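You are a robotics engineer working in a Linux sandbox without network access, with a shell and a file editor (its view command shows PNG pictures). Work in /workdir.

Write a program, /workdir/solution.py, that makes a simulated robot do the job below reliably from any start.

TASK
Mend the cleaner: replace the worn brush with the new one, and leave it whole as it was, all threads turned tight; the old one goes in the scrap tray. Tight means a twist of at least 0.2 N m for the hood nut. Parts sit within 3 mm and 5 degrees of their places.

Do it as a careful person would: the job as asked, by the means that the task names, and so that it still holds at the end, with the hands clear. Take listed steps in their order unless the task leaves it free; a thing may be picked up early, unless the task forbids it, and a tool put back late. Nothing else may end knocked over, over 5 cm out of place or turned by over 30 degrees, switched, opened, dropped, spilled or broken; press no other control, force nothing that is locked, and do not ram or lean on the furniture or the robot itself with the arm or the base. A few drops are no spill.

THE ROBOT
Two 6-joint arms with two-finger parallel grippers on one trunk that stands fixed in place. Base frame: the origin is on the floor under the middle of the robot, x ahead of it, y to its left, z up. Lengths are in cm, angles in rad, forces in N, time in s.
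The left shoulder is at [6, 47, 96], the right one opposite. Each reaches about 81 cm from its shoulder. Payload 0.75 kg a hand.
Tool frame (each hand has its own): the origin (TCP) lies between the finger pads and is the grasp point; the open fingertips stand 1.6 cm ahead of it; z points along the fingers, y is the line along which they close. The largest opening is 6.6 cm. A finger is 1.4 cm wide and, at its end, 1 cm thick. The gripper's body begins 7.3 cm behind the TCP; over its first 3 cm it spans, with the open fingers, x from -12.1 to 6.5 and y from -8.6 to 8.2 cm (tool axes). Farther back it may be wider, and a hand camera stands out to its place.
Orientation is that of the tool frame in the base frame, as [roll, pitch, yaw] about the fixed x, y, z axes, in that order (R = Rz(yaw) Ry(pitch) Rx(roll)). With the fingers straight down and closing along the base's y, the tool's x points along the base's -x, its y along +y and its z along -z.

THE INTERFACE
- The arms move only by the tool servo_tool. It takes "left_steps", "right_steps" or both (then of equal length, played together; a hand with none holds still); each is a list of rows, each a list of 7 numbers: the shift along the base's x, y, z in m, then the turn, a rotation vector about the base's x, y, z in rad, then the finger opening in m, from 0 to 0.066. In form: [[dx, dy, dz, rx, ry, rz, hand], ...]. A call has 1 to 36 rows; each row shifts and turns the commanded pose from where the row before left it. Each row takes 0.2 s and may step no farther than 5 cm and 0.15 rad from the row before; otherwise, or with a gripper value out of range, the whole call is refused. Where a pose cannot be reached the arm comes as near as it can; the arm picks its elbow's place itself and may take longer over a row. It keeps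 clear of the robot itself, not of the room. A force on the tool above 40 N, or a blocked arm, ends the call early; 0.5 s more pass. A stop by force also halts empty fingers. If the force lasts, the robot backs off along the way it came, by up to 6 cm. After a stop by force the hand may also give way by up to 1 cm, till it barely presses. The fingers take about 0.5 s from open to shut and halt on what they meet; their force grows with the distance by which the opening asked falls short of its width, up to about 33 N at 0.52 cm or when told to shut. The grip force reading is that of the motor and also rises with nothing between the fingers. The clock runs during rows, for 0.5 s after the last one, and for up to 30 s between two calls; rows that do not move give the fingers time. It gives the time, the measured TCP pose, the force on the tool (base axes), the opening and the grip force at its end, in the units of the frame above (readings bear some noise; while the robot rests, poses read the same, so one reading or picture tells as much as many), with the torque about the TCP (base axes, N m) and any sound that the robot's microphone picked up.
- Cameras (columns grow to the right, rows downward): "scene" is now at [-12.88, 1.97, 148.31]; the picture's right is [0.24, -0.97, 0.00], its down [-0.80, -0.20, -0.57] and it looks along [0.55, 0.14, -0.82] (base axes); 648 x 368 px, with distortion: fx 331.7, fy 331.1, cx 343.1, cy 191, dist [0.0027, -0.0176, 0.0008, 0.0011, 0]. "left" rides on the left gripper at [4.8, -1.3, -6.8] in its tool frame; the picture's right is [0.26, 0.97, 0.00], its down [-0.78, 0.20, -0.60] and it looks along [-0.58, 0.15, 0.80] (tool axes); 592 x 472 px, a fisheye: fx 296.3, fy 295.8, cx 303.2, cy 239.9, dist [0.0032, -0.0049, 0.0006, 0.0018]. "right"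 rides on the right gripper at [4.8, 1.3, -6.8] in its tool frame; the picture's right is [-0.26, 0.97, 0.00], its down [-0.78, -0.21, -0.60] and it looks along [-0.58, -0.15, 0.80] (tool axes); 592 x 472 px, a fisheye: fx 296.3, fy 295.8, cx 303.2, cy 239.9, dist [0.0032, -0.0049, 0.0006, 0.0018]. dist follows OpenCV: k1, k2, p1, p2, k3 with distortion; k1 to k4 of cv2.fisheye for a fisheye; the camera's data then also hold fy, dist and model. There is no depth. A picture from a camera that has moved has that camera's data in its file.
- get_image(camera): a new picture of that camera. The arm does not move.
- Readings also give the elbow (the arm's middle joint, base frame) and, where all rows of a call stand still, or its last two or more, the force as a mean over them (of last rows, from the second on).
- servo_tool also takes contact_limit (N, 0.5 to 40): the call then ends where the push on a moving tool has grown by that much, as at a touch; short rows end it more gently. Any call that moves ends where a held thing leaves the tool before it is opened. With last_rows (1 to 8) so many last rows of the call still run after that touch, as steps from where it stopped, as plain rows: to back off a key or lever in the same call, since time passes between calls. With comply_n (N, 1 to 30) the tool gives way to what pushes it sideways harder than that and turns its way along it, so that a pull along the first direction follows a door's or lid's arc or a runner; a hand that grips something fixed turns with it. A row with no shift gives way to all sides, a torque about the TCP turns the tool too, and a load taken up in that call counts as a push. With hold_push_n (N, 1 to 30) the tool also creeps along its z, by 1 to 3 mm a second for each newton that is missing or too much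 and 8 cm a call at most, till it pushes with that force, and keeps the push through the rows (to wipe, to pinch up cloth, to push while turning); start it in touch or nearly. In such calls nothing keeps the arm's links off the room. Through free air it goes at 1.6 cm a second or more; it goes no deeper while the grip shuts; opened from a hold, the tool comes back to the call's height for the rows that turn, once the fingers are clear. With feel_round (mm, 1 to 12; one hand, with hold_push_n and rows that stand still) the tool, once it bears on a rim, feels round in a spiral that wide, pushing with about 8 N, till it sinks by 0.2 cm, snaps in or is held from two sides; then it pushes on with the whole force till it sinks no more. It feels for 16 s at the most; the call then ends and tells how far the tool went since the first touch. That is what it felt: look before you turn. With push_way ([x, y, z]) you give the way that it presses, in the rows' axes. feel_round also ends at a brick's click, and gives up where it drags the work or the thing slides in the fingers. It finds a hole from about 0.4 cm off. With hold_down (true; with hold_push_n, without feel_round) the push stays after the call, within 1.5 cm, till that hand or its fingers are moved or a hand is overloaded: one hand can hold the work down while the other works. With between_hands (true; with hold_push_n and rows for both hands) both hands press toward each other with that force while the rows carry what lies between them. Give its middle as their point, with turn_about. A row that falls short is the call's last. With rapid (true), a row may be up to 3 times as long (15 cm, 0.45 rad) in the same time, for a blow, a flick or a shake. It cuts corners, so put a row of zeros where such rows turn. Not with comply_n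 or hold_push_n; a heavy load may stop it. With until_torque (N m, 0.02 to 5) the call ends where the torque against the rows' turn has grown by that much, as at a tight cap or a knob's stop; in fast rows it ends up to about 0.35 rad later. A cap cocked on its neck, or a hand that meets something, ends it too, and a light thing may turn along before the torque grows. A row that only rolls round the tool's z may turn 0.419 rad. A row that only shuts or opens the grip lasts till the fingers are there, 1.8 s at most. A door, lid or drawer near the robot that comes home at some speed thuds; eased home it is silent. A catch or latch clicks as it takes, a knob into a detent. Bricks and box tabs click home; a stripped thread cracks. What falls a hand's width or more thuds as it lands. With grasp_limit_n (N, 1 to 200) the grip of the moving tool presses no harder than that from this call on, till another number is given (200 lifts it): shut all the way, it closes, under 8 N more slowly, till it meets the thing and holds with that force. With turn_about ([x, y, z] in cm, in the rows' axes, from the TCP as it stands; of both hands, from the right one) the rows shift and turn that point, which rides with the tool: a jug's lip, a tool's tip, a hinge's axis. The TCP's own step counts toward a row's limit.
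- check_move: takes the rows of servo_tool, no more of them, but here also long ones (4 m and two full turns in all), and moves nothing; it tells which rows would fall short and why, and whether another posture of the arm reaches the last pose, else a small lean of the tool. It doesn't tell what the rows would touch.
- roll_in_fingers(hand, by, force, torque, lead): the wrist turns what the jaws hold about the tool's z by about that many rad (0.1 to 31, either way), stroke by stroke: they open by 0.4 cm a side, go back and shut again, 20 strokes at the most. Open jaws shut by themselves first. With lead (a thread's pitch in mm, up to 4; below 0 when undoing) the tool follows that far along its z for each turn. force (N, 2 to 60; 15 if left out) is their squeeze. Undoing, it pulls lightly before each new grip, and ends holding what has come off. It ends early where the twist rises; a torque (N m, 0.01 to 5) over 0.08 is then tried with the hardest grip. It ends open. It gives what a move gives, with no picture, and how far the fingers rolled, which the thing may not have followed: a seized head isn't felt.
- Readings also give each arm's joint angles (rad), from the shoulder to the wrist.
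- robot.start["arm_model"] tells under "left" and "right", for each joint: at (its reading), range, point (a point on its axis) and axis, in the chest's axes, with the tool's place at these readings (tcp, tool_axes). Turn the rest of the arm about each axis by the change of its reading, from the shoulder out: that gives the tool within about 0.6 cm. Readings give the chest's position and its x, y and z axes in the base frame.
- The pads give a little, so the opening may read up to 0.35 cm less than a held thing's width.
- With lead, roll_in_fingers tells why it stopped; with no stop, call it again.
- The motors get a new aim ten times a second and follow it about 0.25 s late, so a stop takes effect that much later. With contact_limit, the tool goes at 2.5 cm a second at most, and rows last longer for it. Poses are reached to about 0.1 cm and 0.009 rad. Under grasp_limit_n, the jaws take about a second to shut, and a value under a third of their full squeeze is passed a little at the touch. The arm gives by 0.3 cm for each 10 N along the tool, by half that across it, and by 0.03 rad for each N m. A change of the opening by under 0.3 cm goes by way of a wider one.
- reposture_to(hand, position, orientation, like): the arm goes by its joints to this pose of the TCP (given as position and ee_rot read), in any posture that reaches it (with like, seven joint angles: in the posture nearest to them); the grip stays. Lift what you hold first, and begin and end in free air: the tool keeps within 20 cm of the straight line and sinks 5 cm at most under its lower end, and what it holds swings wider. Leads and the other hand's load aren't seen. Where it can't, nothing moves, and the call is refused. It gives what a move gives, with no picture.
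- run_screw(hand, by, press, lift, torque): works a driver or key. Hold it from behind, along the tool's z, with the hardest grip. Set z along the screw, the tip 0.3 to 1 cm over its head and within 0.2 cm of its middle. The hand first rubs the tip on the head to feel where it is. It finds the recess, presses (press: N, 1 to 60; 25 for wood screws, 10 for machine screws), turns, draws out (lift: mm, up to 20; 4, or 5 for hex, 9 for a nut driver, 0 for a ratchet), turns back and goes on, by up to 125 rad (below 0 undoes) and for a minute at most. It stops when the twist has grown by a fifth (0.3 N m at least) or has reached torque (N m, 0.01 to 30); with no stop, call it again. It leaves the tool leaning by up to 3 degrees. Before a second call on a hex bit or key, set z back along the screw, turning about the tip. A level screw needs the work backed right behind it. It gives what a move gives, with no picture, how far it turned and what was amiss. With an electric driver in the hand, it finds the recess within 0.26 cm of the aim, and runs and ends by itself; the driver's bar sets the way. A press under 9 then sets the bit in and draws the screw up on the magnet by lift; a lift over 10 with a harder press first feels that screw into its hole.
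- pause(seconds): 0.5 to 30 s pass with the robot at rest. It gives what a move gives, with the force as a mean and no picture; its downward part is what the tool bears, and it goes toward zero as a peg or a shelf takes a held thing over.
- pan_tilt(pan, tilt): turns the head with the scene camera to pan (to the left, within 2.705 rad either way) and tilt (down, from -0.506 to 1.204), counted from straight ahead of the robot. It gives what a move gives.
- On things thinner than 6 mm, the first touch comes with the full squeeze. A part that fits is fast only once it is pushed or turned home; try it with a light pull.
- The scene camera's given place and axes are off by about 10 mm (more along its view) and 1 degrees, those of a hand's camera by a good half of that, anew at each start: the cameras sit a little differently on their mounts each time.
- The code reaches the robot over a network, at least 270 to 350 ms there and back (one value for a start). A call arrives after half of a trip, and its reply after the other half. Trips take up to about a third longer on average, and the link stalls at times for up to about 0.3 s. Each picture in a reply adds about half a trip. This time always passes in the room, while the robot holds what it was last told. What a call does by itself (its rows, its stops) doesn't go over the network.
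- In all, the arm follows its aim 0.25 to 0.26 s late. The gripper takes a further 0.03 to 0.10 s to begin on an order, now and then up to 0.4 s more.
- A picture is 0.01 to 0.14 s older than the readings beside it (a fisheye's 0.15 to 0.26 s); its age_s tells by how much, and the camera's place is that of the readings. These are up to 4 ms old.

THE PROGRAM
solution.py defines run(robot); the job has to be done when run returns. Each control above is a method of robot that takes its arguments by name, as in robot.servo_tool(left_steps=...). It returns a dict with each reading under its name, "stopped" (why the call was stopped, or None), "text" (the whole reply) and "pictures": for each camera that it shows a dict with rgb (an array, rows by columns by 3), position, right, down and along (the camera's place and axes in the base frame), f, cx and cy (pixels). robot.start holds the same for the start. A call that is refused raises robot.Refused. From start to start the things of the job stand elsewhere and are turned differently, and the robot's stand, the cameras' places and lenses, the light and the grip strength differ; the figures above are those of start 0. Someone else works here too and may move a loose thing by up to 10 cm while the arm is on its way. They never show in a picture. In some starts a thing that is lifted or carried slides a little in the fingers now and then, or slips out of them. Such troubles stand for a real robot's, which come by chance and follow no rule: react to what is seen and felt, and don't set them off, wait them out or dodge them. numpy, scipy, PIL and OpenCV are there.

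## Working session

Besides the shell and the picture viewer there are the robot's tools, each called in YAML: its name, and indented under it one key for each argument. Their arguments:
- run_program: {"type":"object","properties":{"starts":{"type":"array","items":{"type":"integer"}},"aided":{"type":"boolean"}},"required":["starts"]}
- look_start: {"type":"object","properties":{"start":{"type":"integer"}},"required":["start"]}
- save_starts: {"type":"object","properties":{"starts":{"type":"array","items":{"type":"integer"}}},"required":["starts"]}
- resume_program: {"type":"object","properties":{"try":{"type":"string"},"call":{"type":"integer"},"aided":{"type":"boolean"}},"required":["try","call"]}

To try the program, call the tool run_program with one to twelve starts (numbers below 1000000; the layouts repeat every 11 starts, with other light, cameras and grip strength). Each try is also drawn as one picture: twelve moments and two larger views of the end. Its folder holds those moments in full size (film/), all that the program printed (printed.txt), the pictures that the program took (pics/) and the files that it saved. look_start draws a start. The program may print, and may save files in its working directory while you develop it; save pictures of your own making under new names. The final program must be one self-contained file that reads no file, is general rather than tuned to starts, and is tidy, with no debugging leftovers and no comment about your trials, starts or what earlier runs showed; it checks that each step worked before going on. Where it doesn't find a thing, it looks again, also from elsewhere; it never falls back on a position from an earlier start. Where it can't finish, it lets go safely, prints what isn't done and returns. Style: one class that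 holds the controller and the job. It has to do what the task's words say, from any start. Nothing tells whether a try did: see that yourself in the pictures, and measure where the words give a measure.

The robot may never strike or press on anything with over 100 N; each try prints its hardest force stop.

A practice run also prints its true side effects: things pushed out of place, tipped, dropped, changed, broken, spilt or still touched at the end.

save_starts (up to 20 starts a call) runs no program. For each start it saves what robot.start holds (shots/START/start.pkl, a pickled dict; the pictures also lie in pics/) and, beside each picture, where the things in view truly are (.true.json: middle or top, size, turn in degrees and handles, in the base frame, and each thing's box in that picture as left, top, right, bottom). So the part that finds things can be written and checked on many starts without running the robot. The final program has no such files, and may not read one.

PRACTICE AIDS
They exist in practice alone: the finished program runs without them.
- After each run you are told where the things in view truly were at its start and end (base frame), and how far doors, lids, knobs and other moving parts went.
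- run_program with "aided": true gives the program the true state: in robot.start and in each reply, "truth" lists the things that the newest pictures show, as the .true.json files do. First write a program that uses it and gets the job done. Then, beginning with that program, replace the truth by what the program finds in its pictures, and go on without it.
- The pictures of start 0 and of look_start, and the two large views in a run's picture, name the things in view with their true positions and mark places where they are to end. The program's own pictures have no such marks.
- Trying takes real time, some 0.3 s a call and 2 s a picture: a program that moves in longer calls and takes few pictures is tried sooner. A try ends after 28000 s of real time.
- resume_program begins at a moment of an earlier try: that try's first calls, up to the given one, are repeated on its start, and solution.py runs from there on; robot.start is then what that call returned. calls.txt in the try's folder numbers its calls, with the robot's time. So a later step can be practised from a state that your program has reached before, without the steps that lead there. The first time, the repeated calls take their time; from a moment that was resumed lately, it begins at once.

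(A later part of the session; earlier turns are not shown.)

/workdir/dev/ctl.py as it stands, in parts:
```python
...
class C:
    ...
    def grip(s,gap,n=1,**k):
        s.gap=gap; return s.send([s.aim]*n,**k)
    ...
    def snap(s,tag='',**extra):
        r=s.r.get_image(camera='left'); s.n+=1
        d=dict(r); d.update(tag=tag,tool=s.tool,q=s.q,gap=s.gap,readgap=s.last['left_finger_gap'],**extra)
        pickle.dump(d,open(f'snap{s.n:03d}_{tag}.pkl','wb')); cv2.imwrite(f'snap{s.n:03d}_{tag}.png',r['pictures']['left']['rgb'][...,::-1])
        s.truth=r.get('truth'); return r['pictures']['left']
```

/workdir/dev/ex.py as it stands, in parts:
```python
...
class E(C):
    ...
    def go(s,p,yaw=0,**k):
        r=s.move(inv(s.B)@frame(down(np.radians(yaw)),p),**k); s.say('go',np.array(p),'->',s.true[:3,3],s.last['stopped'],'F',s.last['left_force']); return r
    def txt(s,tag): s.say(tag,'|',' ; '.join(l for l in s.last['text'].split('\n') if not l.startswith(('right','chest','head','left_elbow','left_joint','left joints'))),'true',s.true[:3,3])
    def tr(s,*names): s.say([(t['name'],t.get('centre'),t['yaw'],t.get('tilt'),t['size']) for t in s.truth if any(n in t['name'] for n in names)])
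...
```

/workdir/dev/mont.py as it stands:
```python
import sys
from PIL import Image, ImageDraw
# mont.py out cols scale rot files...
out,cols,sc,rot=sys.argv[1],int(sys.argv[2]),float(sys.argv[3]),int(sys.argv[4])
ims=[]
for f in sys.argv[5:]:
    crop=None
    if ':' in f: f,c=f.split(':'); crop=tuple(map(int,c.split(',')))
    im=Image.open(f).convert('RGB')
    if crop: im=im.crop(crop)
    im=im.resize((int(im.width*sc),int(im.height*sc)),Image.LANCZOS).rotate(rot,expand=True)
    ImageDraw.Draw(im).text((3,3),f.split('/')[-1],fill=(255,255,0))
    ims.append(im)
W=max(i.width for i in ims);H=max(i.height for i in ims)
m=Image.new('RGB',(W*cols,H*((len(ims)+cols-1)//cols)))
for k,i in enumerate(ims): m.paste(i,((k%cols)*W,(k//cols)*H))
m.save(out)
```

```bash
cd /workdir && cut -c1-300 runs/013_start0/log.txt | sed 's/left_//g'; cd runs/013_start0; ls *.png | tr '\n' ' '; python3 ../../dev/mont.py ../../pics/a.png 4 .8 0 snap004*.png snap005*.png snap013*.png snap014*.png snap015*.png snap016*.png snap017*.png snap018*.png snap019*.png snap020*.png snap021*.png snap023*.png
```

```text
go [ 5.6  0.  18. ] -> [ 5.377 -0.083 17.643] None F [-6.4, 2.9, -3.4]
go [-10  14  19] -> [-9.721 13.899 19.897] None F [1.7, -0.9, -2.1]
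go [-10  14   5] -> [-9.968 14.069  5.865] None F [-3.4, 2.0, -2.7]
go [-10  14   1] -> [-9.846 13.783  2.045] stopped in row 20 (left hand): the force on the tool changed by as much as was asked; the commanded pose now lies on the row's line, as far along as the tool got F [0.0, 1.4, 0.9]
touch | t: 267.4 ; position: [35.06, 21.46, 75.78] ; ee_rot: [-3.13, -0.008, -1.296] ; force: [0.0, 1.4, 0.9] ; moment: [0.1, 0.06, -0.06] ; finger_gap: 2.36 ; finger_force: 33.3 ; stopped in row 20 (left hand): the force on the tool changed by as much as was asked; the
go [-10  14   7] -> [-9.835 14.039  7.064] None F [-1.3, 1.2, -3.0]
go [-10  14  19] -> [-10.01   13.684  18.928] None F [3.7, -2.1, -0.9]
[('hood nut', [35.0, 21.3, 74.7], -116.0, 0, [2.5, 2.5, 1.4]), ('hood nut', [41.3, 20.9, 74.7], -178.0, 0, [2.5, 2.5, 1.4])]
go [ 0  0 21] -> [ 0.111 -0.208 20.762] None F [-1.7, 1.3, 0.4]
go [ 0  0 16] -> [-0.112 -0.117 15.624] None F [8.9, -5.4, 2.1]
loc 0.9680851063829787 [-0.09   0.047 15.54 ] [-0.025  0.002 -1.   ]
go [ 0  0 16] -> [ 0.057 -0.079 16.128] None F [-0.7, 1.9, 0.2]
go [ 0.   0.  13.2] -> [ 0.134 -0.093 13.025] None F [7.9, -4.6, 1.8]
go [ 0  0 11] -> [ 0.13  -0.081 12.859] stopped in row 2 (left hand): the force on the tool changed by as much as was asked; the commanded pose now lies on the row's line, as far along as the tool got F [3.9, -2.4, 0.5]
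touch | t: 285.7 ; position: [51.9, 18.73, 86.74] ; ee_rot: [3.137, -0.001, -2.353] ; force: [3.9, -2.4, 0.5] ; moment: [0.03, 0.03, 0.0] ; finger_gap: 4.16 ; finger_force: 0.1 ; stopped in row 2 (left hand): the force on the tool changed by as much as was asked; the co
backed | t: 287.4 ; position: [51.92, 18.64, 87.18] ; ee_rot: [3.131, 0.0, -2.353] ; force: [4.4, -2.7, 1.7] ; moment: [0.12, 0.3, -0.02] ; finger_gap: 4.16 ; finger_force: 0.0 true [ 0.129 -0.058 13.356]
grip | t: 289.1 ; position: [51.91, 18.64, 87.16] ; ee_rot: [3.131, 0.0, -2.353] ; force: [4.2, -2.5, 2.2] ; mean force: [4.09, -2.63, 1.8] ; moment: [0.16, 0.33, 0.02] ; finger_gap: 0.02 ; finger_force: 26.1 true [ 0.129 -0.058 13.356]
go [ 0  0 14] -> [-0.04   0.076 13.22 ] None F [8.8, -5.3, -2.0]
go [ 0  0 17] -> [-0.16  -0.199 16.601] None F [7.5, -5.3, -0.6]
[('brush hood', [51.9, 18.7, 81.3], -135.0, 0, [14.6, 5.2, 6.1]), ('splash guard', [51.9, 18.7, 84.8], -136.0, 0, [13.4, 3.2, 0.8]), ('hood nut', [35.0, 21.3, 74.7], -116.0, 0, [2.5, 2.5, 1.4]), ('hood nut', [41.3, 20.9, 74.7], -178.0, 0, [2.5, 2.5, 1.4])]
go [ 0  0 21] -> [-0.075 -0.185 20.795] None F [6.4, -4.8, -1.8]
go [ 2 16 17] -> [ 1.919 15.875 17.746] None F [7.6, -3.4, 0.7]
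go [ 2 16  4] -> [ 1.931 16.229  4.762] None F [-6.2, 3.3, -0.1]
go [ 2.  16.   0.5] -> [ 2.038 16.243  1.605] stopped in row 17 (left hand): the force on the tool changed by as much as was asked; the commanded pose now lies on the row's line, as far along as the tool got F [-3.8, 1.0, -0.1]
touch | t: 307.1 ; position: [41.62, 31.62, 75.59] ; ee_rot: [-3.131, 0.009, -2.353] ; force: [-3.8, 1.0, -0.1] ; moment: [-0.15, -0.27, -0.04] ; finger_gap: 0.02 ; finger_force: 26.0 ; stopped in row 17 (left hand): the force on the tool changed by as much as was asked
go [ 2 16  8] -> [ 1.964 16.247  7.699] None F [-0.7, 0.0, -2.1]
[('splash guard', [51.9, 18.7, 84.8], -136.0, 0, [13.4, 3.2, 0.8])]
go [ 2 16 18] -> [ 1.999 15.906 17.872] None F [3.6, -2.0, -0.1]
go [ 0  0 21] -> [-0.007 -0.168 20.575] None F [3.0, -1.8, 0.0]
go [ 0  0 15] -> [-0.019 -0.165 14.919] None F [-0.9, 0.1, 1.3]
go [ 0.   0.  12.5] -> [ 0.044 -0.065 12.465] None F [2.9, -2.2, -0.3]
go [0.  0.  9.5] -> [0.131 0.134 9.637] None F [-11.5, 7.0, -0.1]
grip | t: 327.1 ; position: [51.8, 18.76, 83.61] ; ee_rot: [-3.136, 0.008, -2.356] ; force: [4.5, -2.9, 2.7] ; mean force: [1.39, -0.99, 2.69] ; moment: [0.03, 0.44, -0.07] ; finger_gap: 5.12 ; finger_force: 32.8 true [0.154 0.038 9.694]
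go [ 0  0 11] -> [-0.012  0.075 10.148] None F [13.6, -9.3, -3.2]
[('new brush', [52.4, 38.8, 76.3], 24.0, 0, [3.0, 3.0, 4.6]), ('bearing bridge', [51.9, 18.7, 83.7], -135.0, 0, [13.2, 2.4, 0.8]), ('brush hood', [51.8, 18.8, 81.8], -135.0, 0, [14.6, 5.2, 6.1]), ('hood nut', [35.0, 21.3, 74.7], -116.0, 0, [2.5, 2.5, 1.4]), ('hood nut', [41.3, 20.9, 74.7], -178.0, 0
go [ 0  0 13] -> [ 0.06   0.08  12.221] None F [13.1, -9.1, -2.6]
[('new brush', [52.4, 38.8, 76.3], 24.0, 0, [3.0, 3.0, 4.6]), ('bearing bridge', [51.9, 18.7, 83.7], -135.0, 0, [13.2, 2.4, 0.8]), ('brush hood', [51.8, 18.8, 83.9], -135.0, 1, [14.6, 5.2, 6.1]), ('hood nut', [35.0, 21.3, 74.7], -116.0, 0, [2.5, 2.5, 1.4]), ('hood nut', [41.3, 20.9, 74.7], -178.0, 0
go [ 0  0 15] -> [-0.068  0.038 14.548] None F [3.0, -0.9, -4.8]
[('new brush', [52.4, 38.8, 76.3], 24.0, 0, [3.0, 3.0, 4.6]), ('bearing bridge', [51.9, 18.7, 83.7], -135.0, 0, [13.2, 2.4, 0.8]), ('brush hood', [51.7, 18.7, 86.2], -135.0, 1, [14.6, 5.2, 6.1]), ('hood nut', [35.0, 21.3, 74.7], -116.0, 0, [2.5, 2.5, 1.4]), ('hood nut', [41.3, 20.9, 74.7], -178.0, 0
go [ 0  0 17] -> [-0.063 -0.163 16.634] None F [0.0, -0.2, -4.8]
[('new brush', [52.4, 38.8, 76.3], 24.0, 0, [3.0, 3.0, 4.6]), ('bearing bridge', [51.9, 18.7, 83.7], -135.0, 0, [13.2, 2.4, 0.8]), ('brush hood', [51.9, 18.5, 88.3], -135.0, 0, [14.6, 5.2, 6.1]), ('hood nut', [35.0, 21.3, 74.7], -116.0, 0, [2.5, 2.5, 1.4]), ('hood nut', [41.3, 20.9, 74.7], -178.0, 0
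go [ 0  0 19] -> [ 0.231 -0.14  18.346] None F [20.3, -11.5, -0.3]
[('new brush', [52.4, 38.8, 76.3], 24.0, 0, [3.0, 3.0, 4.6]), ('bearing bridge', [51.9, 18.7, 83.7], -135.0, 0, [13.2, 2.4, 0.8]), ('brush hood', [52.1, 18.7, 89.9], -135.0, 1, [14.6, 5.2, 6.1]), ('hood nut', [35.0, 21.3, 74.7], -116.0, 0, [2.5, 2.5, 1.4]), ('hood nut', [41.3, 20.9, 74.7], -178.0, 0
go [ 0  0 21] -> [ 0.016 -0.163 20.735] None F [18.7, -11.8, 0.4]
[('new brush', [52.4, 38.8, 76.3], 24.0, 0, [3.0, 3.0, 4.6]), ('brush hood', [52.0, 18.6, 92.4], -135.0, 0, [14.6, 5.2, 6.1]), ('hood nut', [35.0, 21.3, 74.7], -116.0, 0, [2.5, 2.5, 1.4]), ('hood nut', [41.3, 20.9, 74.7], -178.0, 0, [2.5, 2.5, 1.4])]
go [ 2.  10.5 21. ] -> [ 2.029 10.35  21.732] None F [5.0, -1.9, -4.1]
go [ 2.  10.5  8. ] -> [ 2.226 10.783  8.986] None F [2.3, -0.8, 0.2]
go [ 2.  10.5  4. ] -> [ 2.11  10.722  6.847] stopped in row 12 (left hand): the force on the tool changed by as much as was asked; the commanded pose now lies on the row's line, as far along as the tool got F [-1.5, 1.2, -1.4]
touch | t: 350.8 ; position: [45.77, 27.79, 80.75] ; ee_rot: [-3.126, 0.014, -2.355] ; force: [-1.5, 1.2, -1.4] ; moment: [-0.25, -0.21, -0.02] ; finger_gap: 5.12 ; finger_force: 32.9 ; stopped in row 12 (left hand): the force on the tool changed by as much as was asked
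go [ 2.  10.5 12. ] -> [ 1.845 10.5   11.569] None F [-0.3, 0.3, -2.0]
go [ 2.  10.5 20. ] -> [ 2.052 10.253 19.923] None F [0.8, -0.5, -2.7]
[('brush hood', [45.8, 27.7, 77.8], -135.0, 6, [14.6, 5.2, 6.1]), ('hood nut', [35.0, 21.3, 74.7], -116.0, 0, [2.5, 2.5, 1.4]), ('hood nut', [41.3, 20.9, 74.7], -178.0, 3, [2.5, 2.5, 1.4])]
go [ 0  0 20] -> [ 0.045 -0.224 20.105] None F [-10.8, 6.2, -3.8]
[('fitted brush', [53.2, 20.0, 80.7], -135.0, 0, [3.0, 3.0, 4.6]), ('new brush', [52.4, 38.8, 76.3], 24.0, 0, [3.0, 3.0, 4.6]), ('bearing bridge', [51.9, 18.7, 83.7], -135.0, 0, [13.2, 2.4, 0.8]), ('brush hood', [45.8, 27.7, 77.8], -135.0, 6, [14.6, 5.2, 6.1]), ('worn brush', [50.8, 17.5, 80.7], -13
go [ 0  0 15] -> [-0.046 -0.033 15.266] None F [3.2, -2.8, 0.7]
[('fitted brush', [53.2, 20.0, 80.7], -135.0, 0, [3.0, 3.0, 4.6]), ('new brush', [52.4, 38.8, 76.3], 24.0, 0, [3.0, 3.0, 4.6]), ('bearing bridge', [51.9, 18.7, 83.7], -135.0, 0, [13.2, 2.4, 0.8]), ('brush hood', [45.8, 27.7, 77.8], -135.0, 6, [14.6, 5.2, 6.1]), ('worn brush', [50.8, 17.5, 80.7], -13
go [ 0  0 15] -> [ 0.17   0.004 14.947] None F [5.4, -2.6, 1.1]
[('fitted brush', [53.2, 20.0, 80.7], -135.0, 0, [3.0, 3.0, 4.6]), ('new brush', [52.4, 38.8, 76.3], 24.0, 0, [3.0, 3.0, 4.6]), ('bearing bridge', [51.9, 18.7, 83.7], -135.0, 0, [13.2, 2.4, 0.8]), ('brush hood', [45.8, 27.7, 77.8], -135.0, 6, [14.6, 5.2, 6.1]), ('worn brush', [50.8, 17.5, 80.7], -13
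go [ 0  0 20] -> [-0.032 -0.121 19.565] None F [8.3, -5.8, 0.4]
[('fitted brush', [53.2, 20.0, 80.7], -135.0, 0, [3.0, 3.0, 4.6]), ('new brush', [52.4, 38.8, 76.3], 24.0, 0, [3.0, 3.0, 4.6]), ('bearing bridge', [51.9, 18.7, 83.7], -135.0, 0, [13.2, 2.4, 0.8]), ('brush hood', [45.8, 27.7, 77.8], -135.0, 6, [14.6, 5.2, 6.1]), ('worn brush', [50.8, 17.5, 80.7], -13
go [ 0  0 20] -> [-0.03  -0.218 20.342] None F [-9.2, 5.1, -1.5]
[('fitted brush', [53.2, 20.0, 80.7], -135.0, 0, [3.0, 3.0, 4.6]), ('new brush', [52.4, 38.8, 76.3], 24.0, 0, [3.0, 3.0, 4.6]), ('bearing bridge', [51.9, 18.7, 83.7], -135.0, 0, [13.2, 2.4, 0.8]), ('brush hood', [45.8, 27.7, 77.8], -135.0, 6, [14.6, 5.2, 6.1]), ('worn brush', [50.8, 17.5, 80.7], -13
go [ 0  0 15] -> [ 0.029 -0.058 14.471] None F [5.3, -3.1, -2.8]
[('fitted brush', [53.2, 20.0, 80.7], -135.0, 0, [3.0, 3.0, 4.6]), ('new brush', [52.4, 38.8, 76.3], 24.0, 0, [3.0, 3.0, 4.6]), ('bearing bridge', [51.9, 18.7, 83.7], -135.0, 0, [13.2, 2.4, 0.8]), ('brush hood', [45.8, 27.7, 77.8], -135.0, 6, [14.6, 5.2, 6.1]), ('worn brush', [50.8, 17.5, 80.7], -13
go [ 0  0 15] -> [-0.013 -0.122 14.708] None F [13.4, -9.0, -0.3]
[('fitted brush', [53.2, 20.0, 80.7], -135.0, 0, [3.0, 3.0, 4.6]), ('new brush', [52.4, 38.8, 76.3], 24.0, 0, [3.0, 3.0, 4.6]), ('bearing bridge', [51.9, 18.7, 83.7], -135.0, 0, [13.2, 2.4, 0.8]), ('brush hood', [45.8, 27.7, 77.8], -135.0, 6, [14.6, 5.2, 6.1]), ('worn brush', [50.8, 17.5, 80.7], -13
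film.png snap001_nut2.png snap002_guardview.png snap003_loc.png snap004_guardgrip.png snap005_guardlift.png snap006_guardlift.png snap007_guardlift.png snap008_guardheld.png snap009_guarddown.png snap010_hoodview.png snap011_hoodview.png snap012_hoodview.png snap013_hoodview.png snap014_hoodgrip.png snap015_hoodlift.png snap016_hoodlift.png snap017_hoodlift.png snap018_hoodlift.png snap019_hoodlift.png snap020_hoodlift.png snap021_hoodheld.png snap022_hooddown.png snap023_hooddown.png snap024_open.png snap025_open.png snap026_open.png snap027_open.png snap028_open.png snap029_open.png snap030_open.png 
```

View /workdir/pics/a.png

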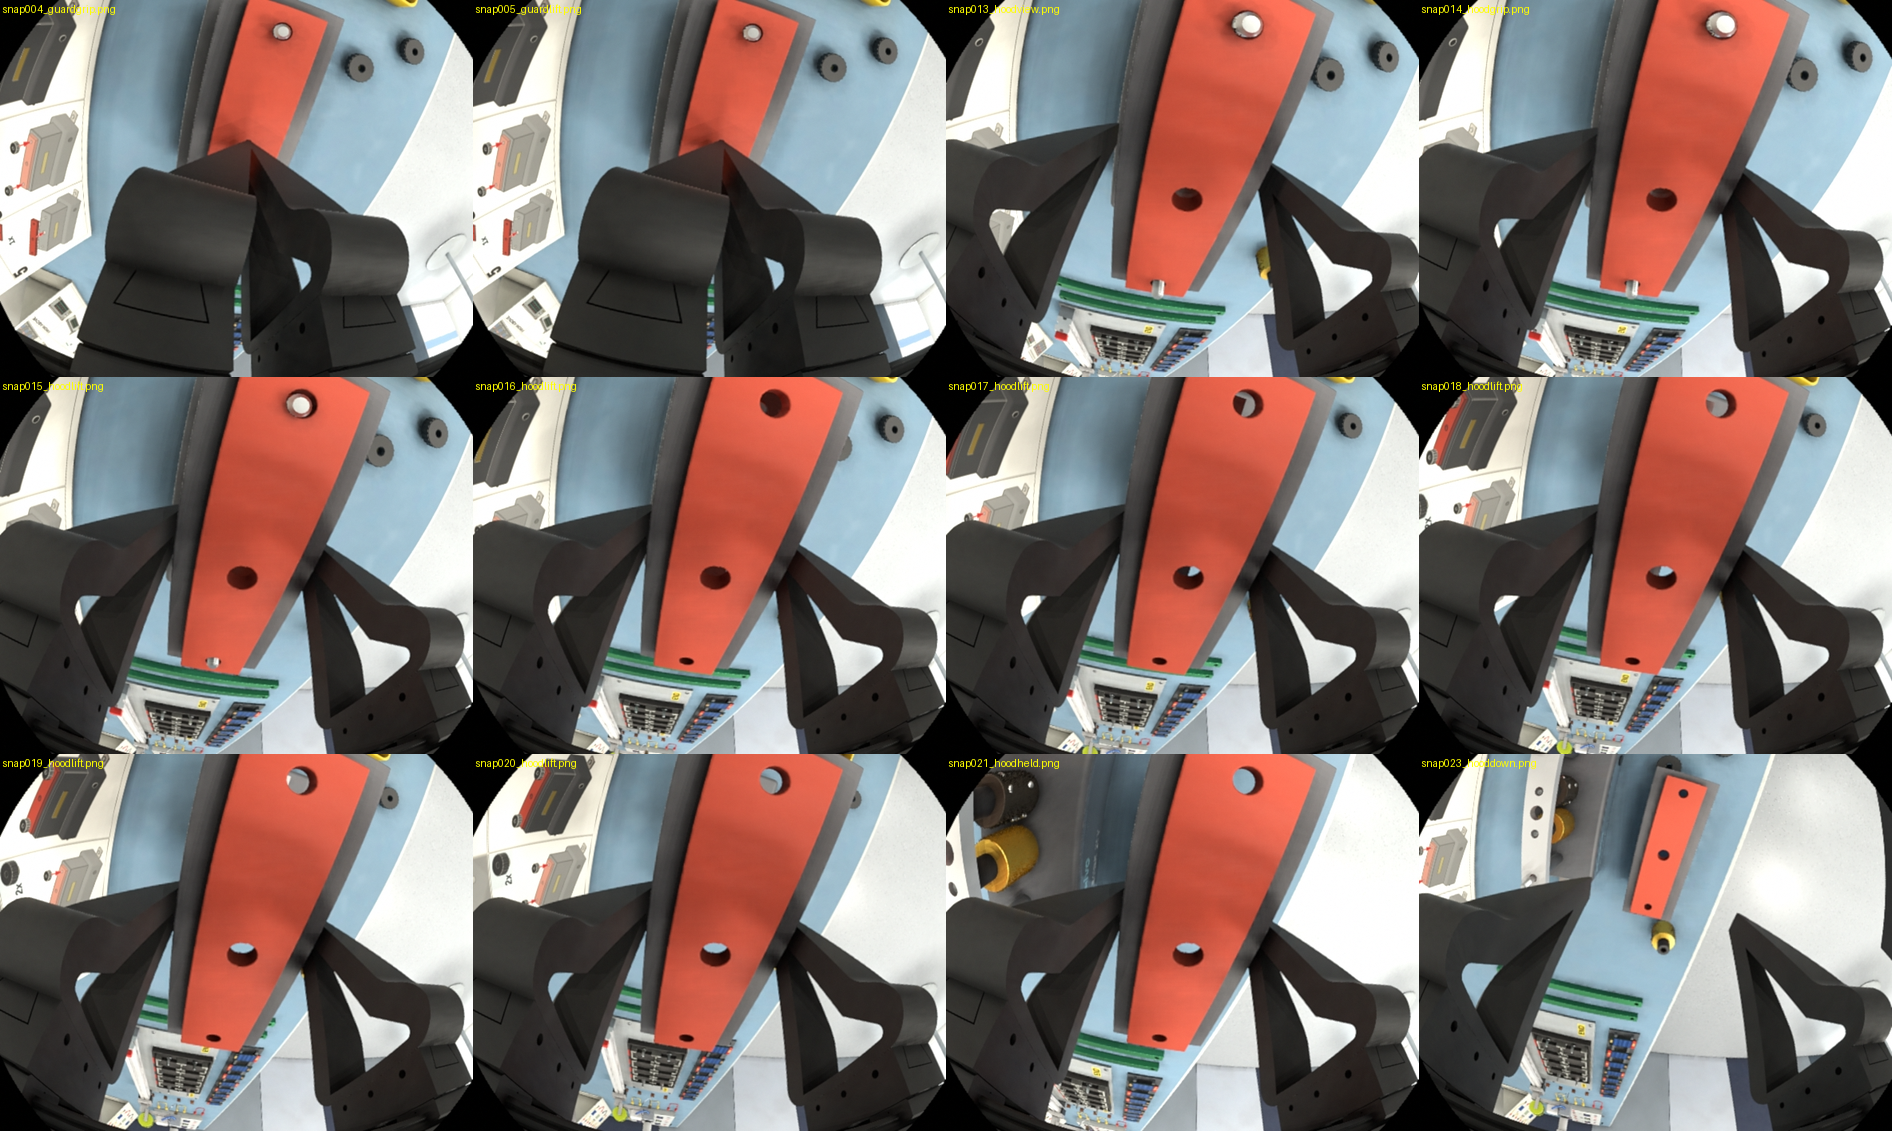

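```bash
cd /workdir/runs/013_start0; python3 ../../dev/mont.py ../../pics/a.png 3 1.1 0 snap024*.png snap025*.png snap026*.png snap027*.png snap028*.png snap029*.png; tail -1 log.txt; tail -3 calls.txt
```

```text
[('fitted brush', [53.2, 20.0, 80.7], -135.0, 0, [3.0, 3.0, 4.6]), ('new brush', [52.4, 38.8, 76.3], 24.0, 0, [3.0, 3.0, 4.6]), ('bearing bridge', [51.9, 18.7, 83.7], -135.0, 0, [13.2, 2.4, 0.8]), ('brush hood', [45.8, 27.7, 77.8], -135.0, 6, [14.6, 5.2, 6.1]), ('worn brush', [50.8, 17.5, 80.7], -135.0, 0, [2.7, 2.7, 4.6])]
194 380.1 s get_image
195 384.8 s servo_tool
196 385.1 s get_image
```

View /workdir/pics/a.png

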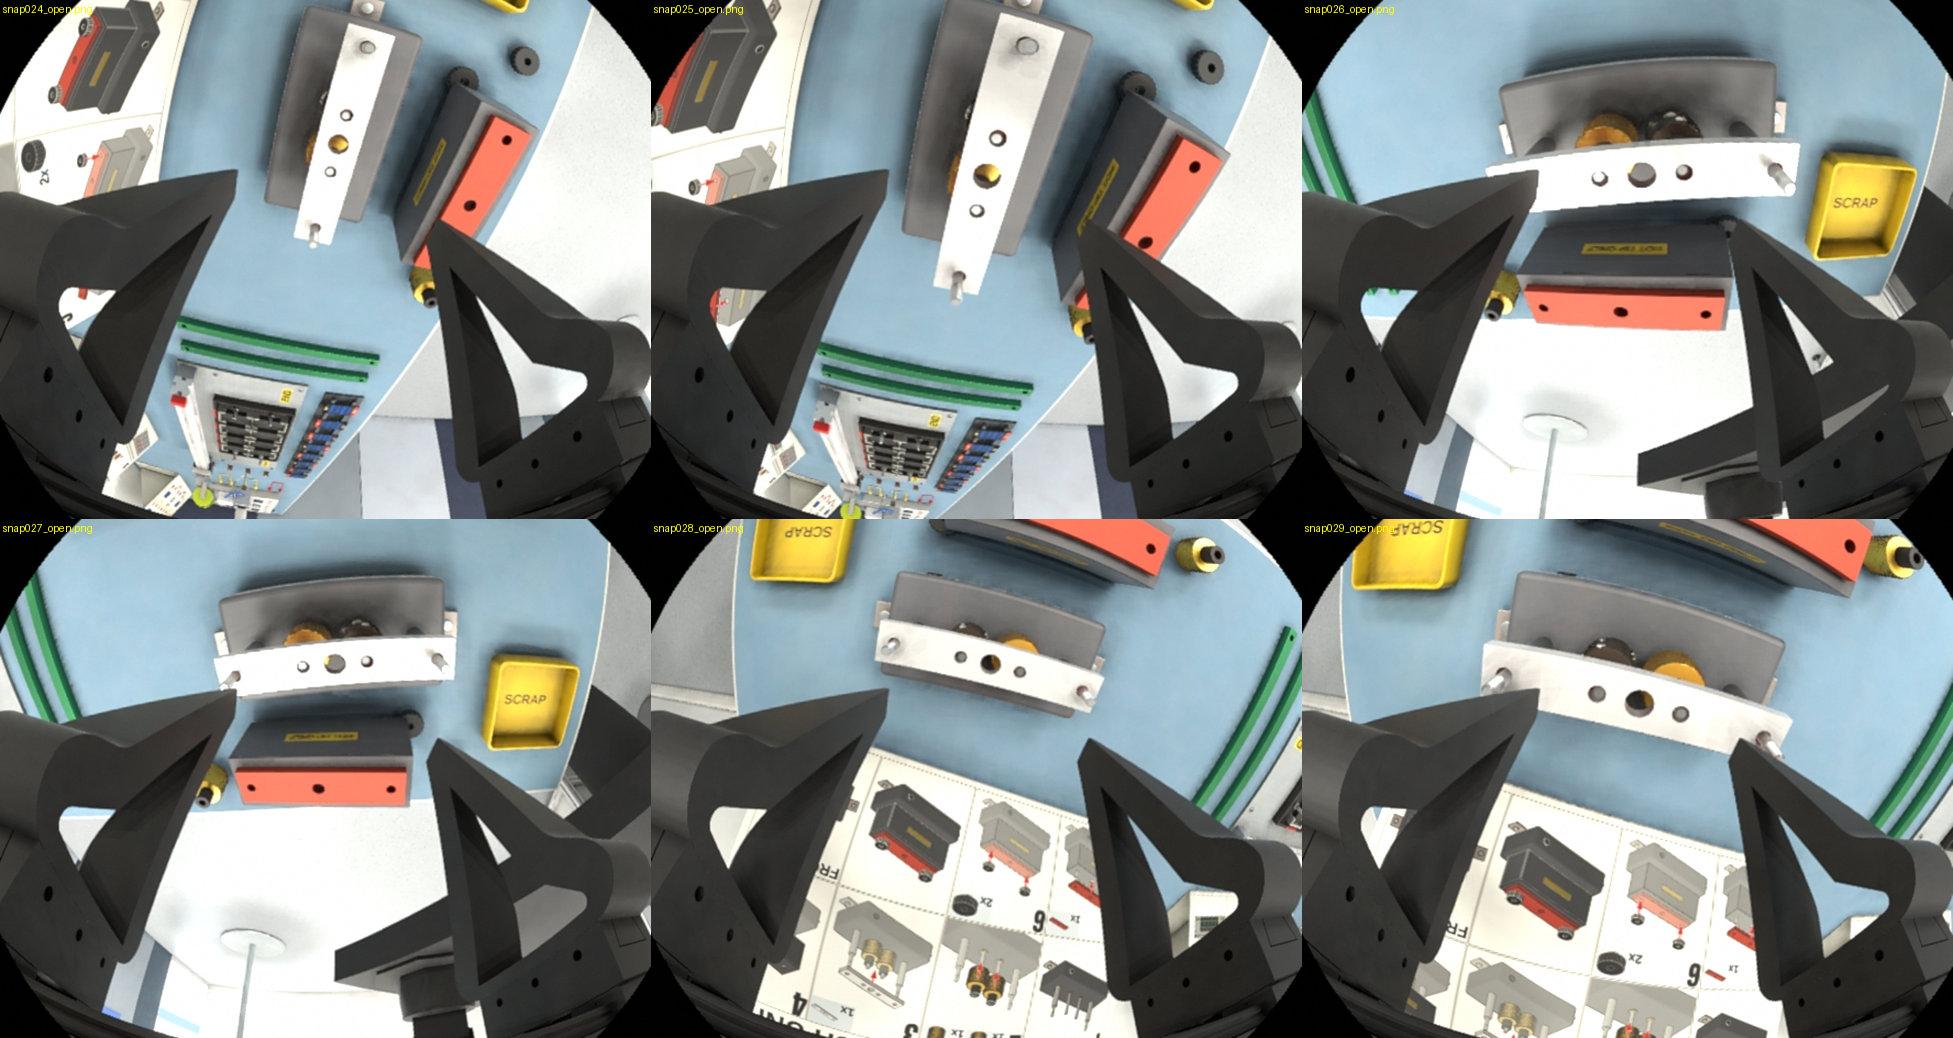

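```bash
cd /workdir
cat > solution.py <<'E'
import sys, os
sys.path.insert(0,'/workdir/dev')
from ex import *
def run(robot):
    c=E(robot); c.gap=4
    c.go([0,0,12.5]); c.go([0,0,10.7]); c.go([0,0,10.7]); c.snap('bridgeat'); c.grip(0); c.txt('grip'); c.snap('bridgegrip')
    for z in (12,14,15,17): c.go([0,0,z]); c.snap('bridgelift'); c.tr('bridge')
    c.go([-18,14.5,17]); c.go([-18,14.5,4]); c.snap('bridgeheld'); c.go([-18,14.5,1.7]); c.grip(3.4); c.go([-18,14.5,8]); c.snap('bridgedown'); c.tr('bridge'); c.gap=6.6; c.go([-18,14.5,17])
    for p,y in [([0,0,20],0),([0,0,15],0),([0,-3,15],70),([0,3,15],70),([0,3,15],-90),([0,-3,15],-90),([-1.7,0,15],0)]:
        c.go(p,y); c.snap('bare')
    c.gap=3.6; c.go([-1.7,0,12]); c.go([-1.7,0,9.6]); c.go([-1.7,0,9.6]); c.snap('wornat'); c.grip(0); c.txt('grip'); c.snap('worngrip')
    for z in (11,13,15,17,19): c.go([-1.7,0,z]); c.snap('wornlift'); c.tr('worn')
    c.go([-18,7,19]); c.go([-18,7,8]); c.go([-18,7,5.7]); c.grip(3.6); c.go([-18,7,12]); c.snap('tray'); c.tr('worn'); c.gap=6.6; c.go([-18,7,18])
    for p,y in [([0,0,15],0),([0,-3,15],70),([0,3,15],-90),([14.5,13.9,15],-60),([14.5,13.9,9],-60)]:
        c.go(p,y); c.snap('bare')
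E
```

```text
(no output)
```

resume_program:
  try: "013_start0"
  call: 195
  aided: true

```text
start 0: the program ran to its end; ended at 500 s after 69 calls; force stops 0; side effects: none; picture: runs/014_start0/film.png
truly, at the start (base frame, cm): new brush middle [52.4, 38.8, 76.3], turned 24.0 degrees; brush hood middle [52.0, 18.7, 81.3], turned -135.0 degrees; splash guard middle [52.0, 18.7, 84.8], turned -135.0 degrees; hood nut middle [55.9, 22.7, 85.9], turned -135.0 degrees; hood nut middle [48.0, 14.8, 85.9], turned -135.0 degrees; scrap top [34.3, 11.0, 74.4], turned -135.0 degrees; scrap tray middle [34.3, 11.0, 75.2], turned -135.0 degrees; leaflet middle [69.9, 2.6, 87.3], turned -142.0 degrees
truly, at the end (base frame, cm): fitted brush middle [53.2, 20.0, 80.7], turned -135.0 degrees; new brush middle [52.4, 38.8, 76.3], turned 24.0 degrees; bearing bridge middle [28.9, 16.2, 74.4], turned -135.0 degrees; brush hood middle [45.8, 27.5, 77.8], turned -135.0 degrees; splash guard middle [46.0, 27.6, 81.2], turned -135.0 degrees; hood nut middle [35.0, 21.3, 74.7], turned -116.0 degrees; hood nut middle [41.3, 20.9, 74.7], turned -178.0 degrees; worn brush middle [34.2, 10.9, 76.7], turned -137.0 degrees; scrap top [34.3, 11.0, 74.4], turned -135.0 degrees; hold-down bar middle [73.2, 40.0, 74.6], turned -46.0 degrees; hold-down bar middle [76.7, 43.5, 74.6], turned -45.0 degrees; red-ended solar panel middle [74.6, 59.1, 75.5], turned -45.0 degrees; scrap tray middle [34.3, 11.0, 75.2], turned -135.0 degrees; red-ended solar panel middle [79.4, 63.8, 75.5], turned 133.0 degrees; leaflet middle [69.9, 2.6, 87.3], turned -142.0 degrees; red-ended solar panel middle [84.1, 68.6, 75.5], turned 135.0 degrees
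```

```bash
cd /workdir && cut -c1-220 runs/014_start0/log.txt | sed 's/left_//g' | grep -v "^go"; cd runs/014_start0; ls *.png | tr '\n' ' '; python3 ../../dev/mont.py ../../pics/a.png 4 .8 0 snap002*.png snap005*.png snap008*.png snap010*.png snap011*.png snap013*.png snap017*.png snap020*.png snap022*.png snap023*.png snap024*.png snap028*.png
```

```text
grip | t: 389.9 ; position: [51.86, 18.81, 84.79] ; ee_rot: [-3.128, 0.003, -2.346] ; force: [1.5, -0.9, 0.2] ; mean force: [3.17, -2.03, 0.23] ; moment: [-0.11, -0.08, 0.04] ; finger_gap: 2
[('bearing bridge', [51.8, 18.7, 84.3], -135.0, 0, [13.2, 2.4, 0.8])]
[('bearing bridge', [51.7, 18.8, 86.4], -135.0, 1, [13.2, 2.4, 0.8])]
[('bearing bridge', [51.7, 18.9, 87.1], -135.0, 1, [13.2, 2.4, 0.8])]
[('bearing bridge', [51.9, 18.9, 89.6], -135.0, 1, [13.2, 2.4, 0.8])]
[('bearing bridge', [28.9, 16.2, 74.4], -135.0, 0, [13.2, 2.4, 0.8])]
grip | t: 451.6 ; position: [50.55, 17.43, 83.44] ; ee_rot: [-3.133, 0.007, -2.348] ; force: [7.6, -4.4, 0.0] ; mean force: [7.35, -4.61, -0.1] ; moment: [0.01, 0.12, -0.02] ; finger_gap: 1.
[('worn brush', [50.7, 17.5, 81.6], -137.0, 1, [2.7, 2.7, 4.6])]
[('worn brush', [50.7, 17.6, 83.8], -137.0, 0, [2.7, 2.7, 4.6])]
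[('worn brush', [50.7, 17.6, 85.8], -137.0, 0, [2.7, 2.7, 4.6])]
[('worn brush', [50.5, 17.8, 87.6], -137.0, 0, [2.7, 2.7, 4.6])]
[('worn brush', [50.6, 17.6, 89.7], -137.0, 0, [2.7, 2.7, 4.6])]
[('worn brush', [34.2, 10.9, 76.7], -137.0, 0, [2.7, 2.7, 4.6])]
film.png snap001_bridgeat.png snap002_bridgegrip.png snap003_bridgelift.png snap004_bridgelift.png snap005_bridgelift.png snap006_bridgelift.png snap007_bridgeheld.png snap008_bridgedown.png snap009_bare.png snap010_bare.png snap011_bare.png snap012_bare.png snap013_bare.png snap014_bare.png snap015_bare.png snap016_wornat.png snap017_worngrip.png snap018_wornlift.png snap019_wornlift.png snap020_wornlift.png snap021_wornlift.png snap022_wornlift.png snap023_tray.png snap024_bare.png snap025_bare.png snap026_bare.png snap027_bare.png snap028_bare.png 
```

View /workdir/pics/a.png

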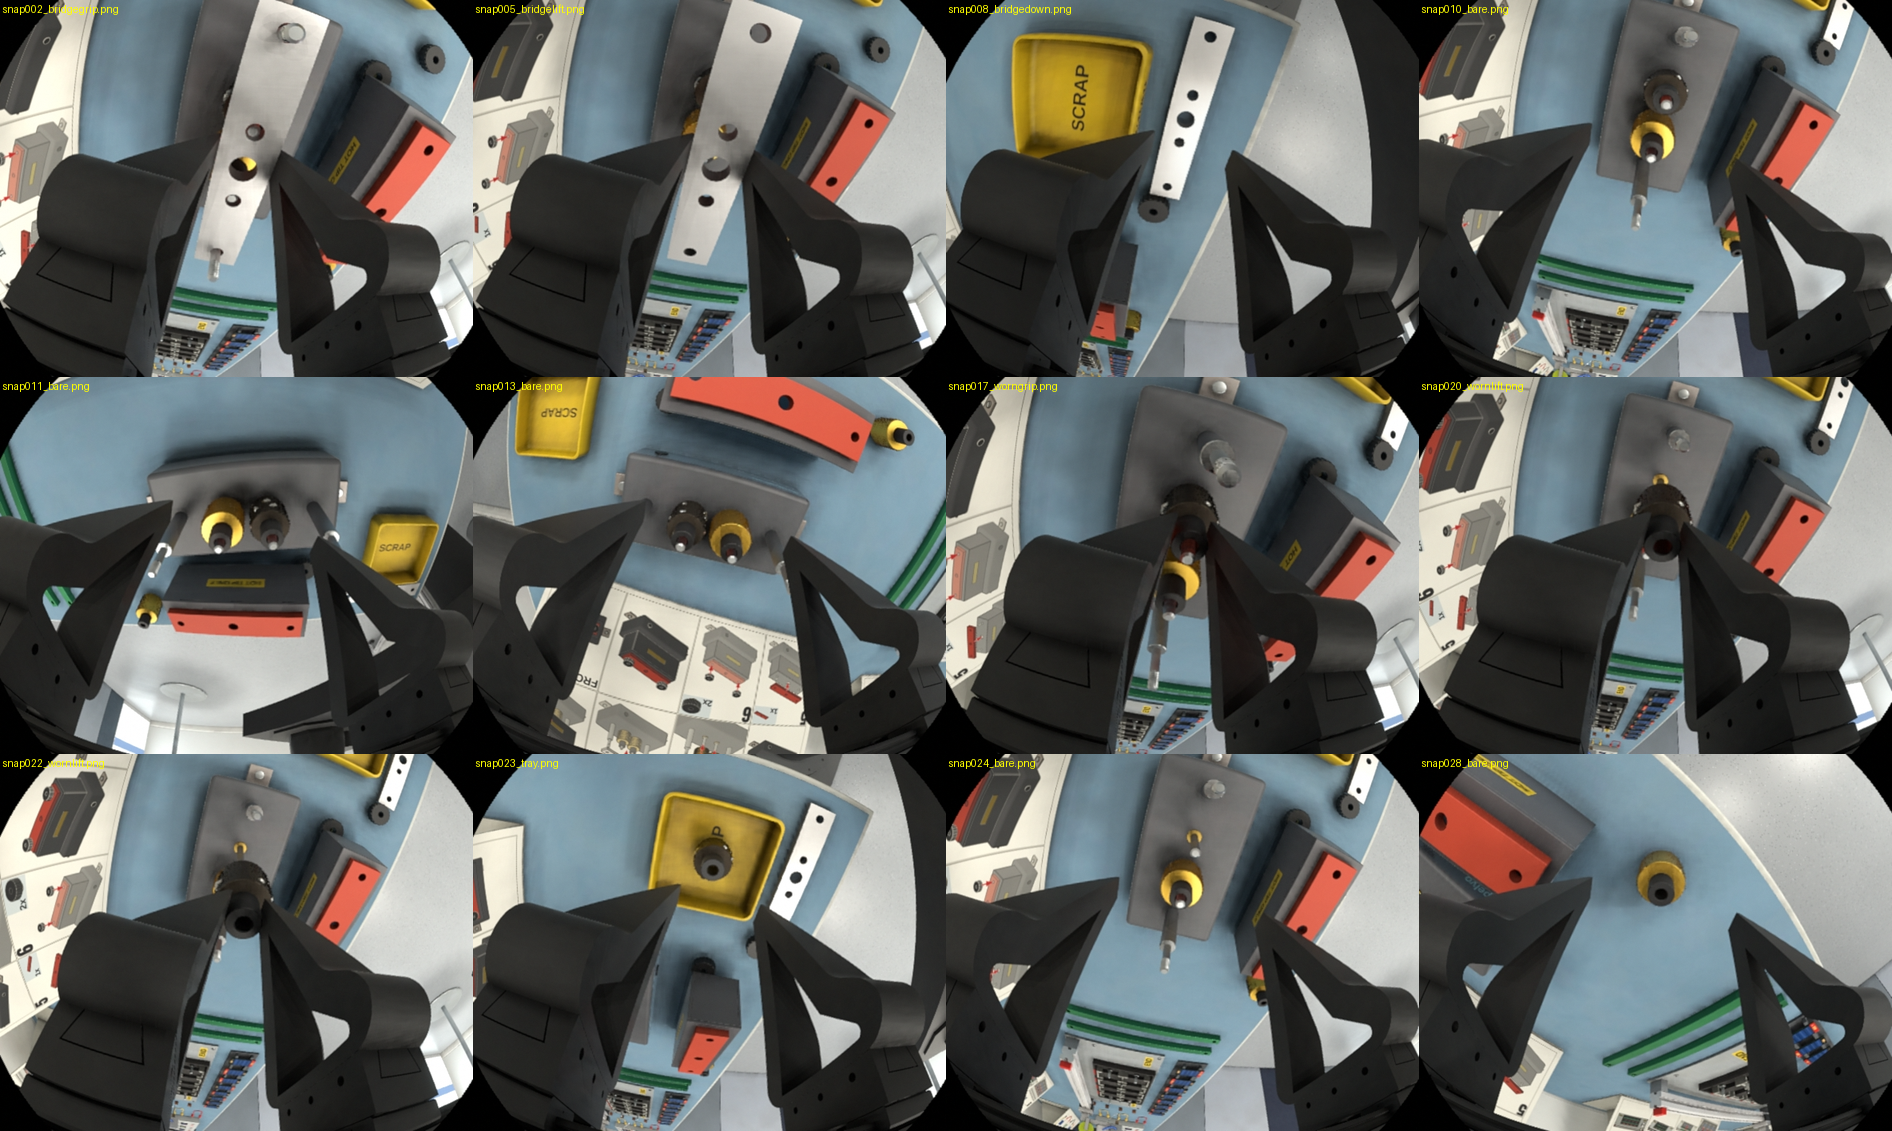

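```bash
cd /workdir/runs/014_start0; grep grip log.txt | cut -c200-300; python3 ../../dev/mont.py ../../pics/a.png 4 2.4 0 snap017*.png:230,40,400,240 snap017*.png:190,220,360,420 snap024*.png:220,10,390,210 snap024*.png:200,100,370,300 snap025*.png:150,70,320,270 snap025*.png:290,60,460,260 snap026*.png:170,80,340,280 snap028*.png:220,70,390,270
```

```text
 ; left_finger_gap: 2.31 ; left_finger_force: 33.2 true [-0.074 -0.093 10.907]
; left_finger_gap: 1.45 ; left_finger_force: 32.9 true [-1.683 -0.066  9.651]Traceback (most recent call last):
  File "/workdir/runs/014_start0/../../dev/mont.py", line 9, in <module>
    im=Image.open(f).convert('RGB')
       ~~~~~~~~~~^^^
    fp = builtins.open(filename, "rb")
FileNotFoundError: [Errno 2] No such file or directory: 'snap017*.png'
```

View /workdir/pics/a.png

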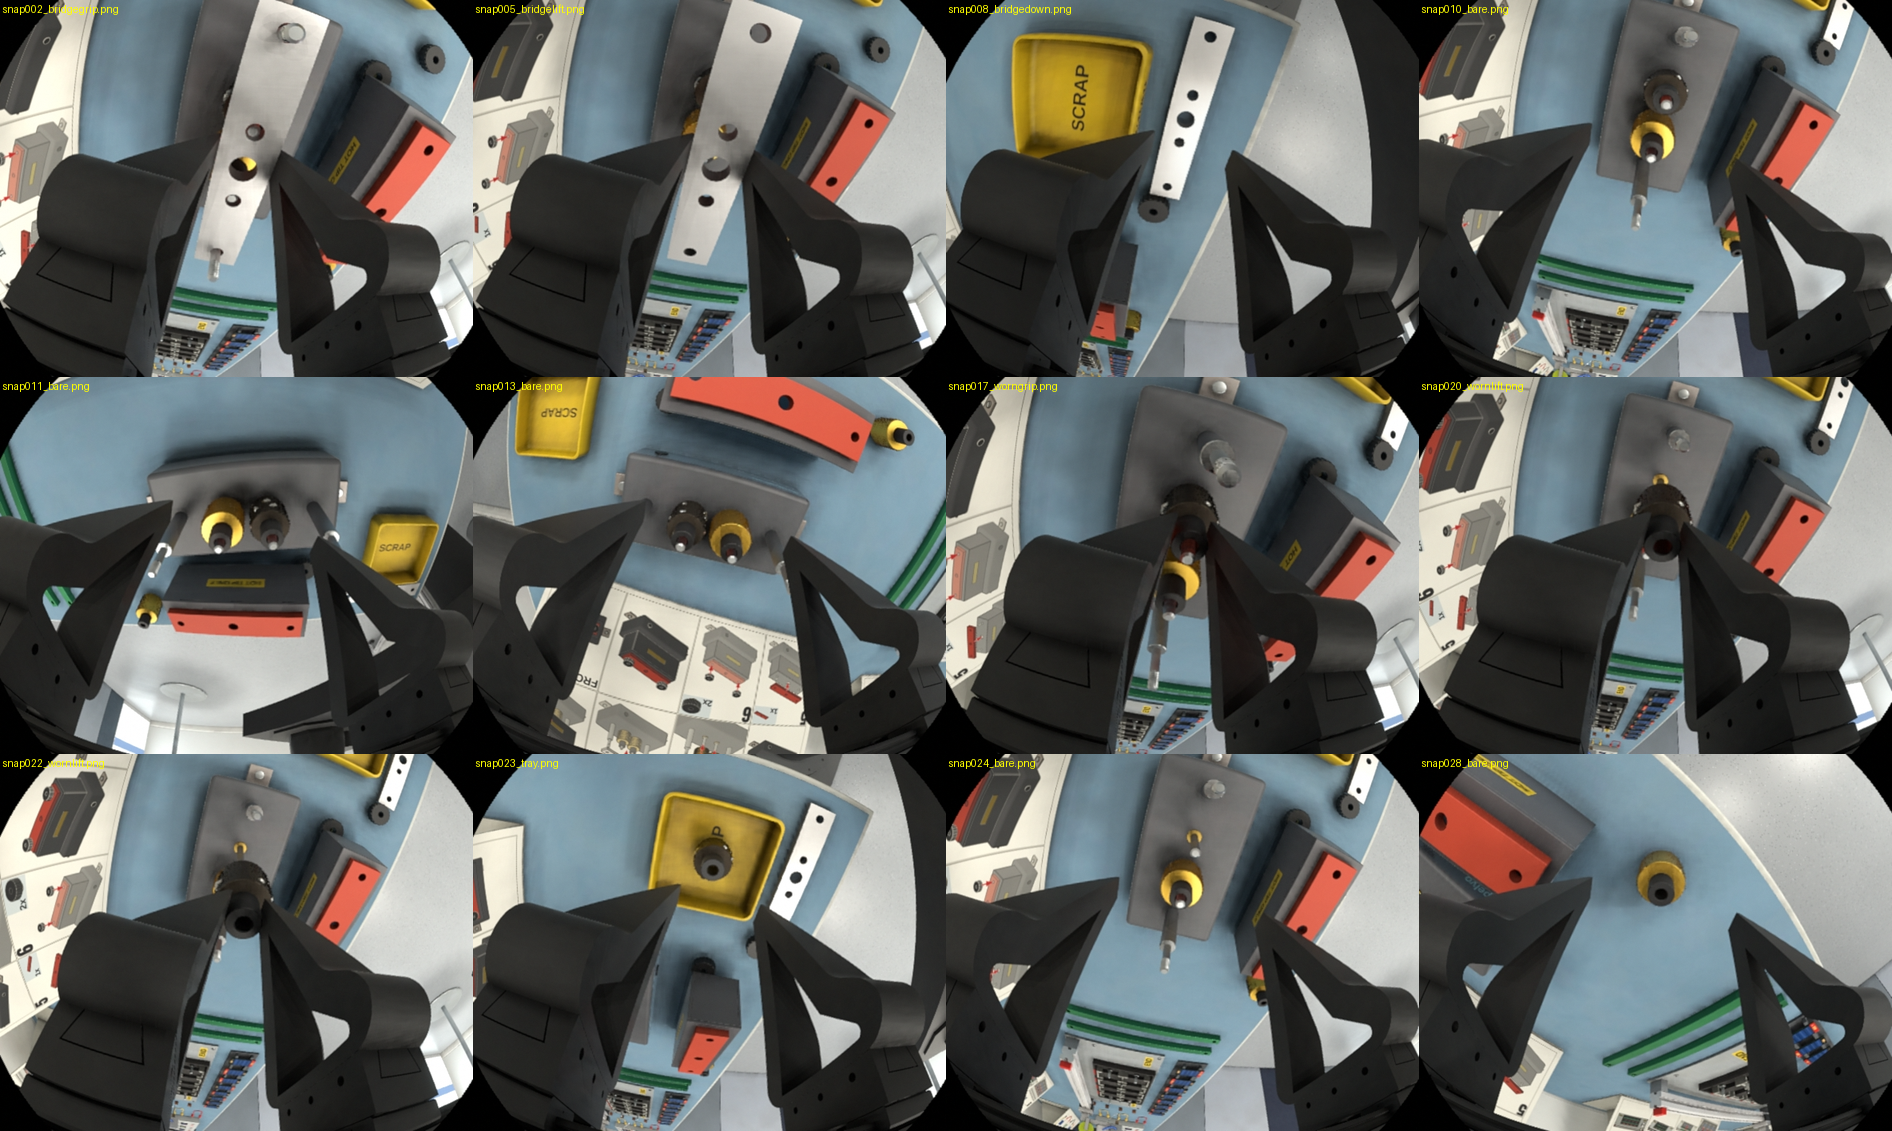

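```bash
cd /workdir; sed -i "s/    im=Image.open(f)/    import glob; f=sorted(glob.glob(f))[0]\n    im=Image.open(f)/" dev/mont.py; cd runs/014_start0; python3 ../../dev/mont.py ../../pics/a.png 4 2.4 0 snap017*.png:230,40,400,240 snap017*.png:190,220,360,420 snap024*.png:220,10,390,210 snap024*.png:200,100,370,300 snap025*.png:150,70,320,270 snap025*.png:290,60,460,260 snap026*.png:170,80,340,280 snap028*.png:220,70,390,270 && echo ok
```

```text
ok
```

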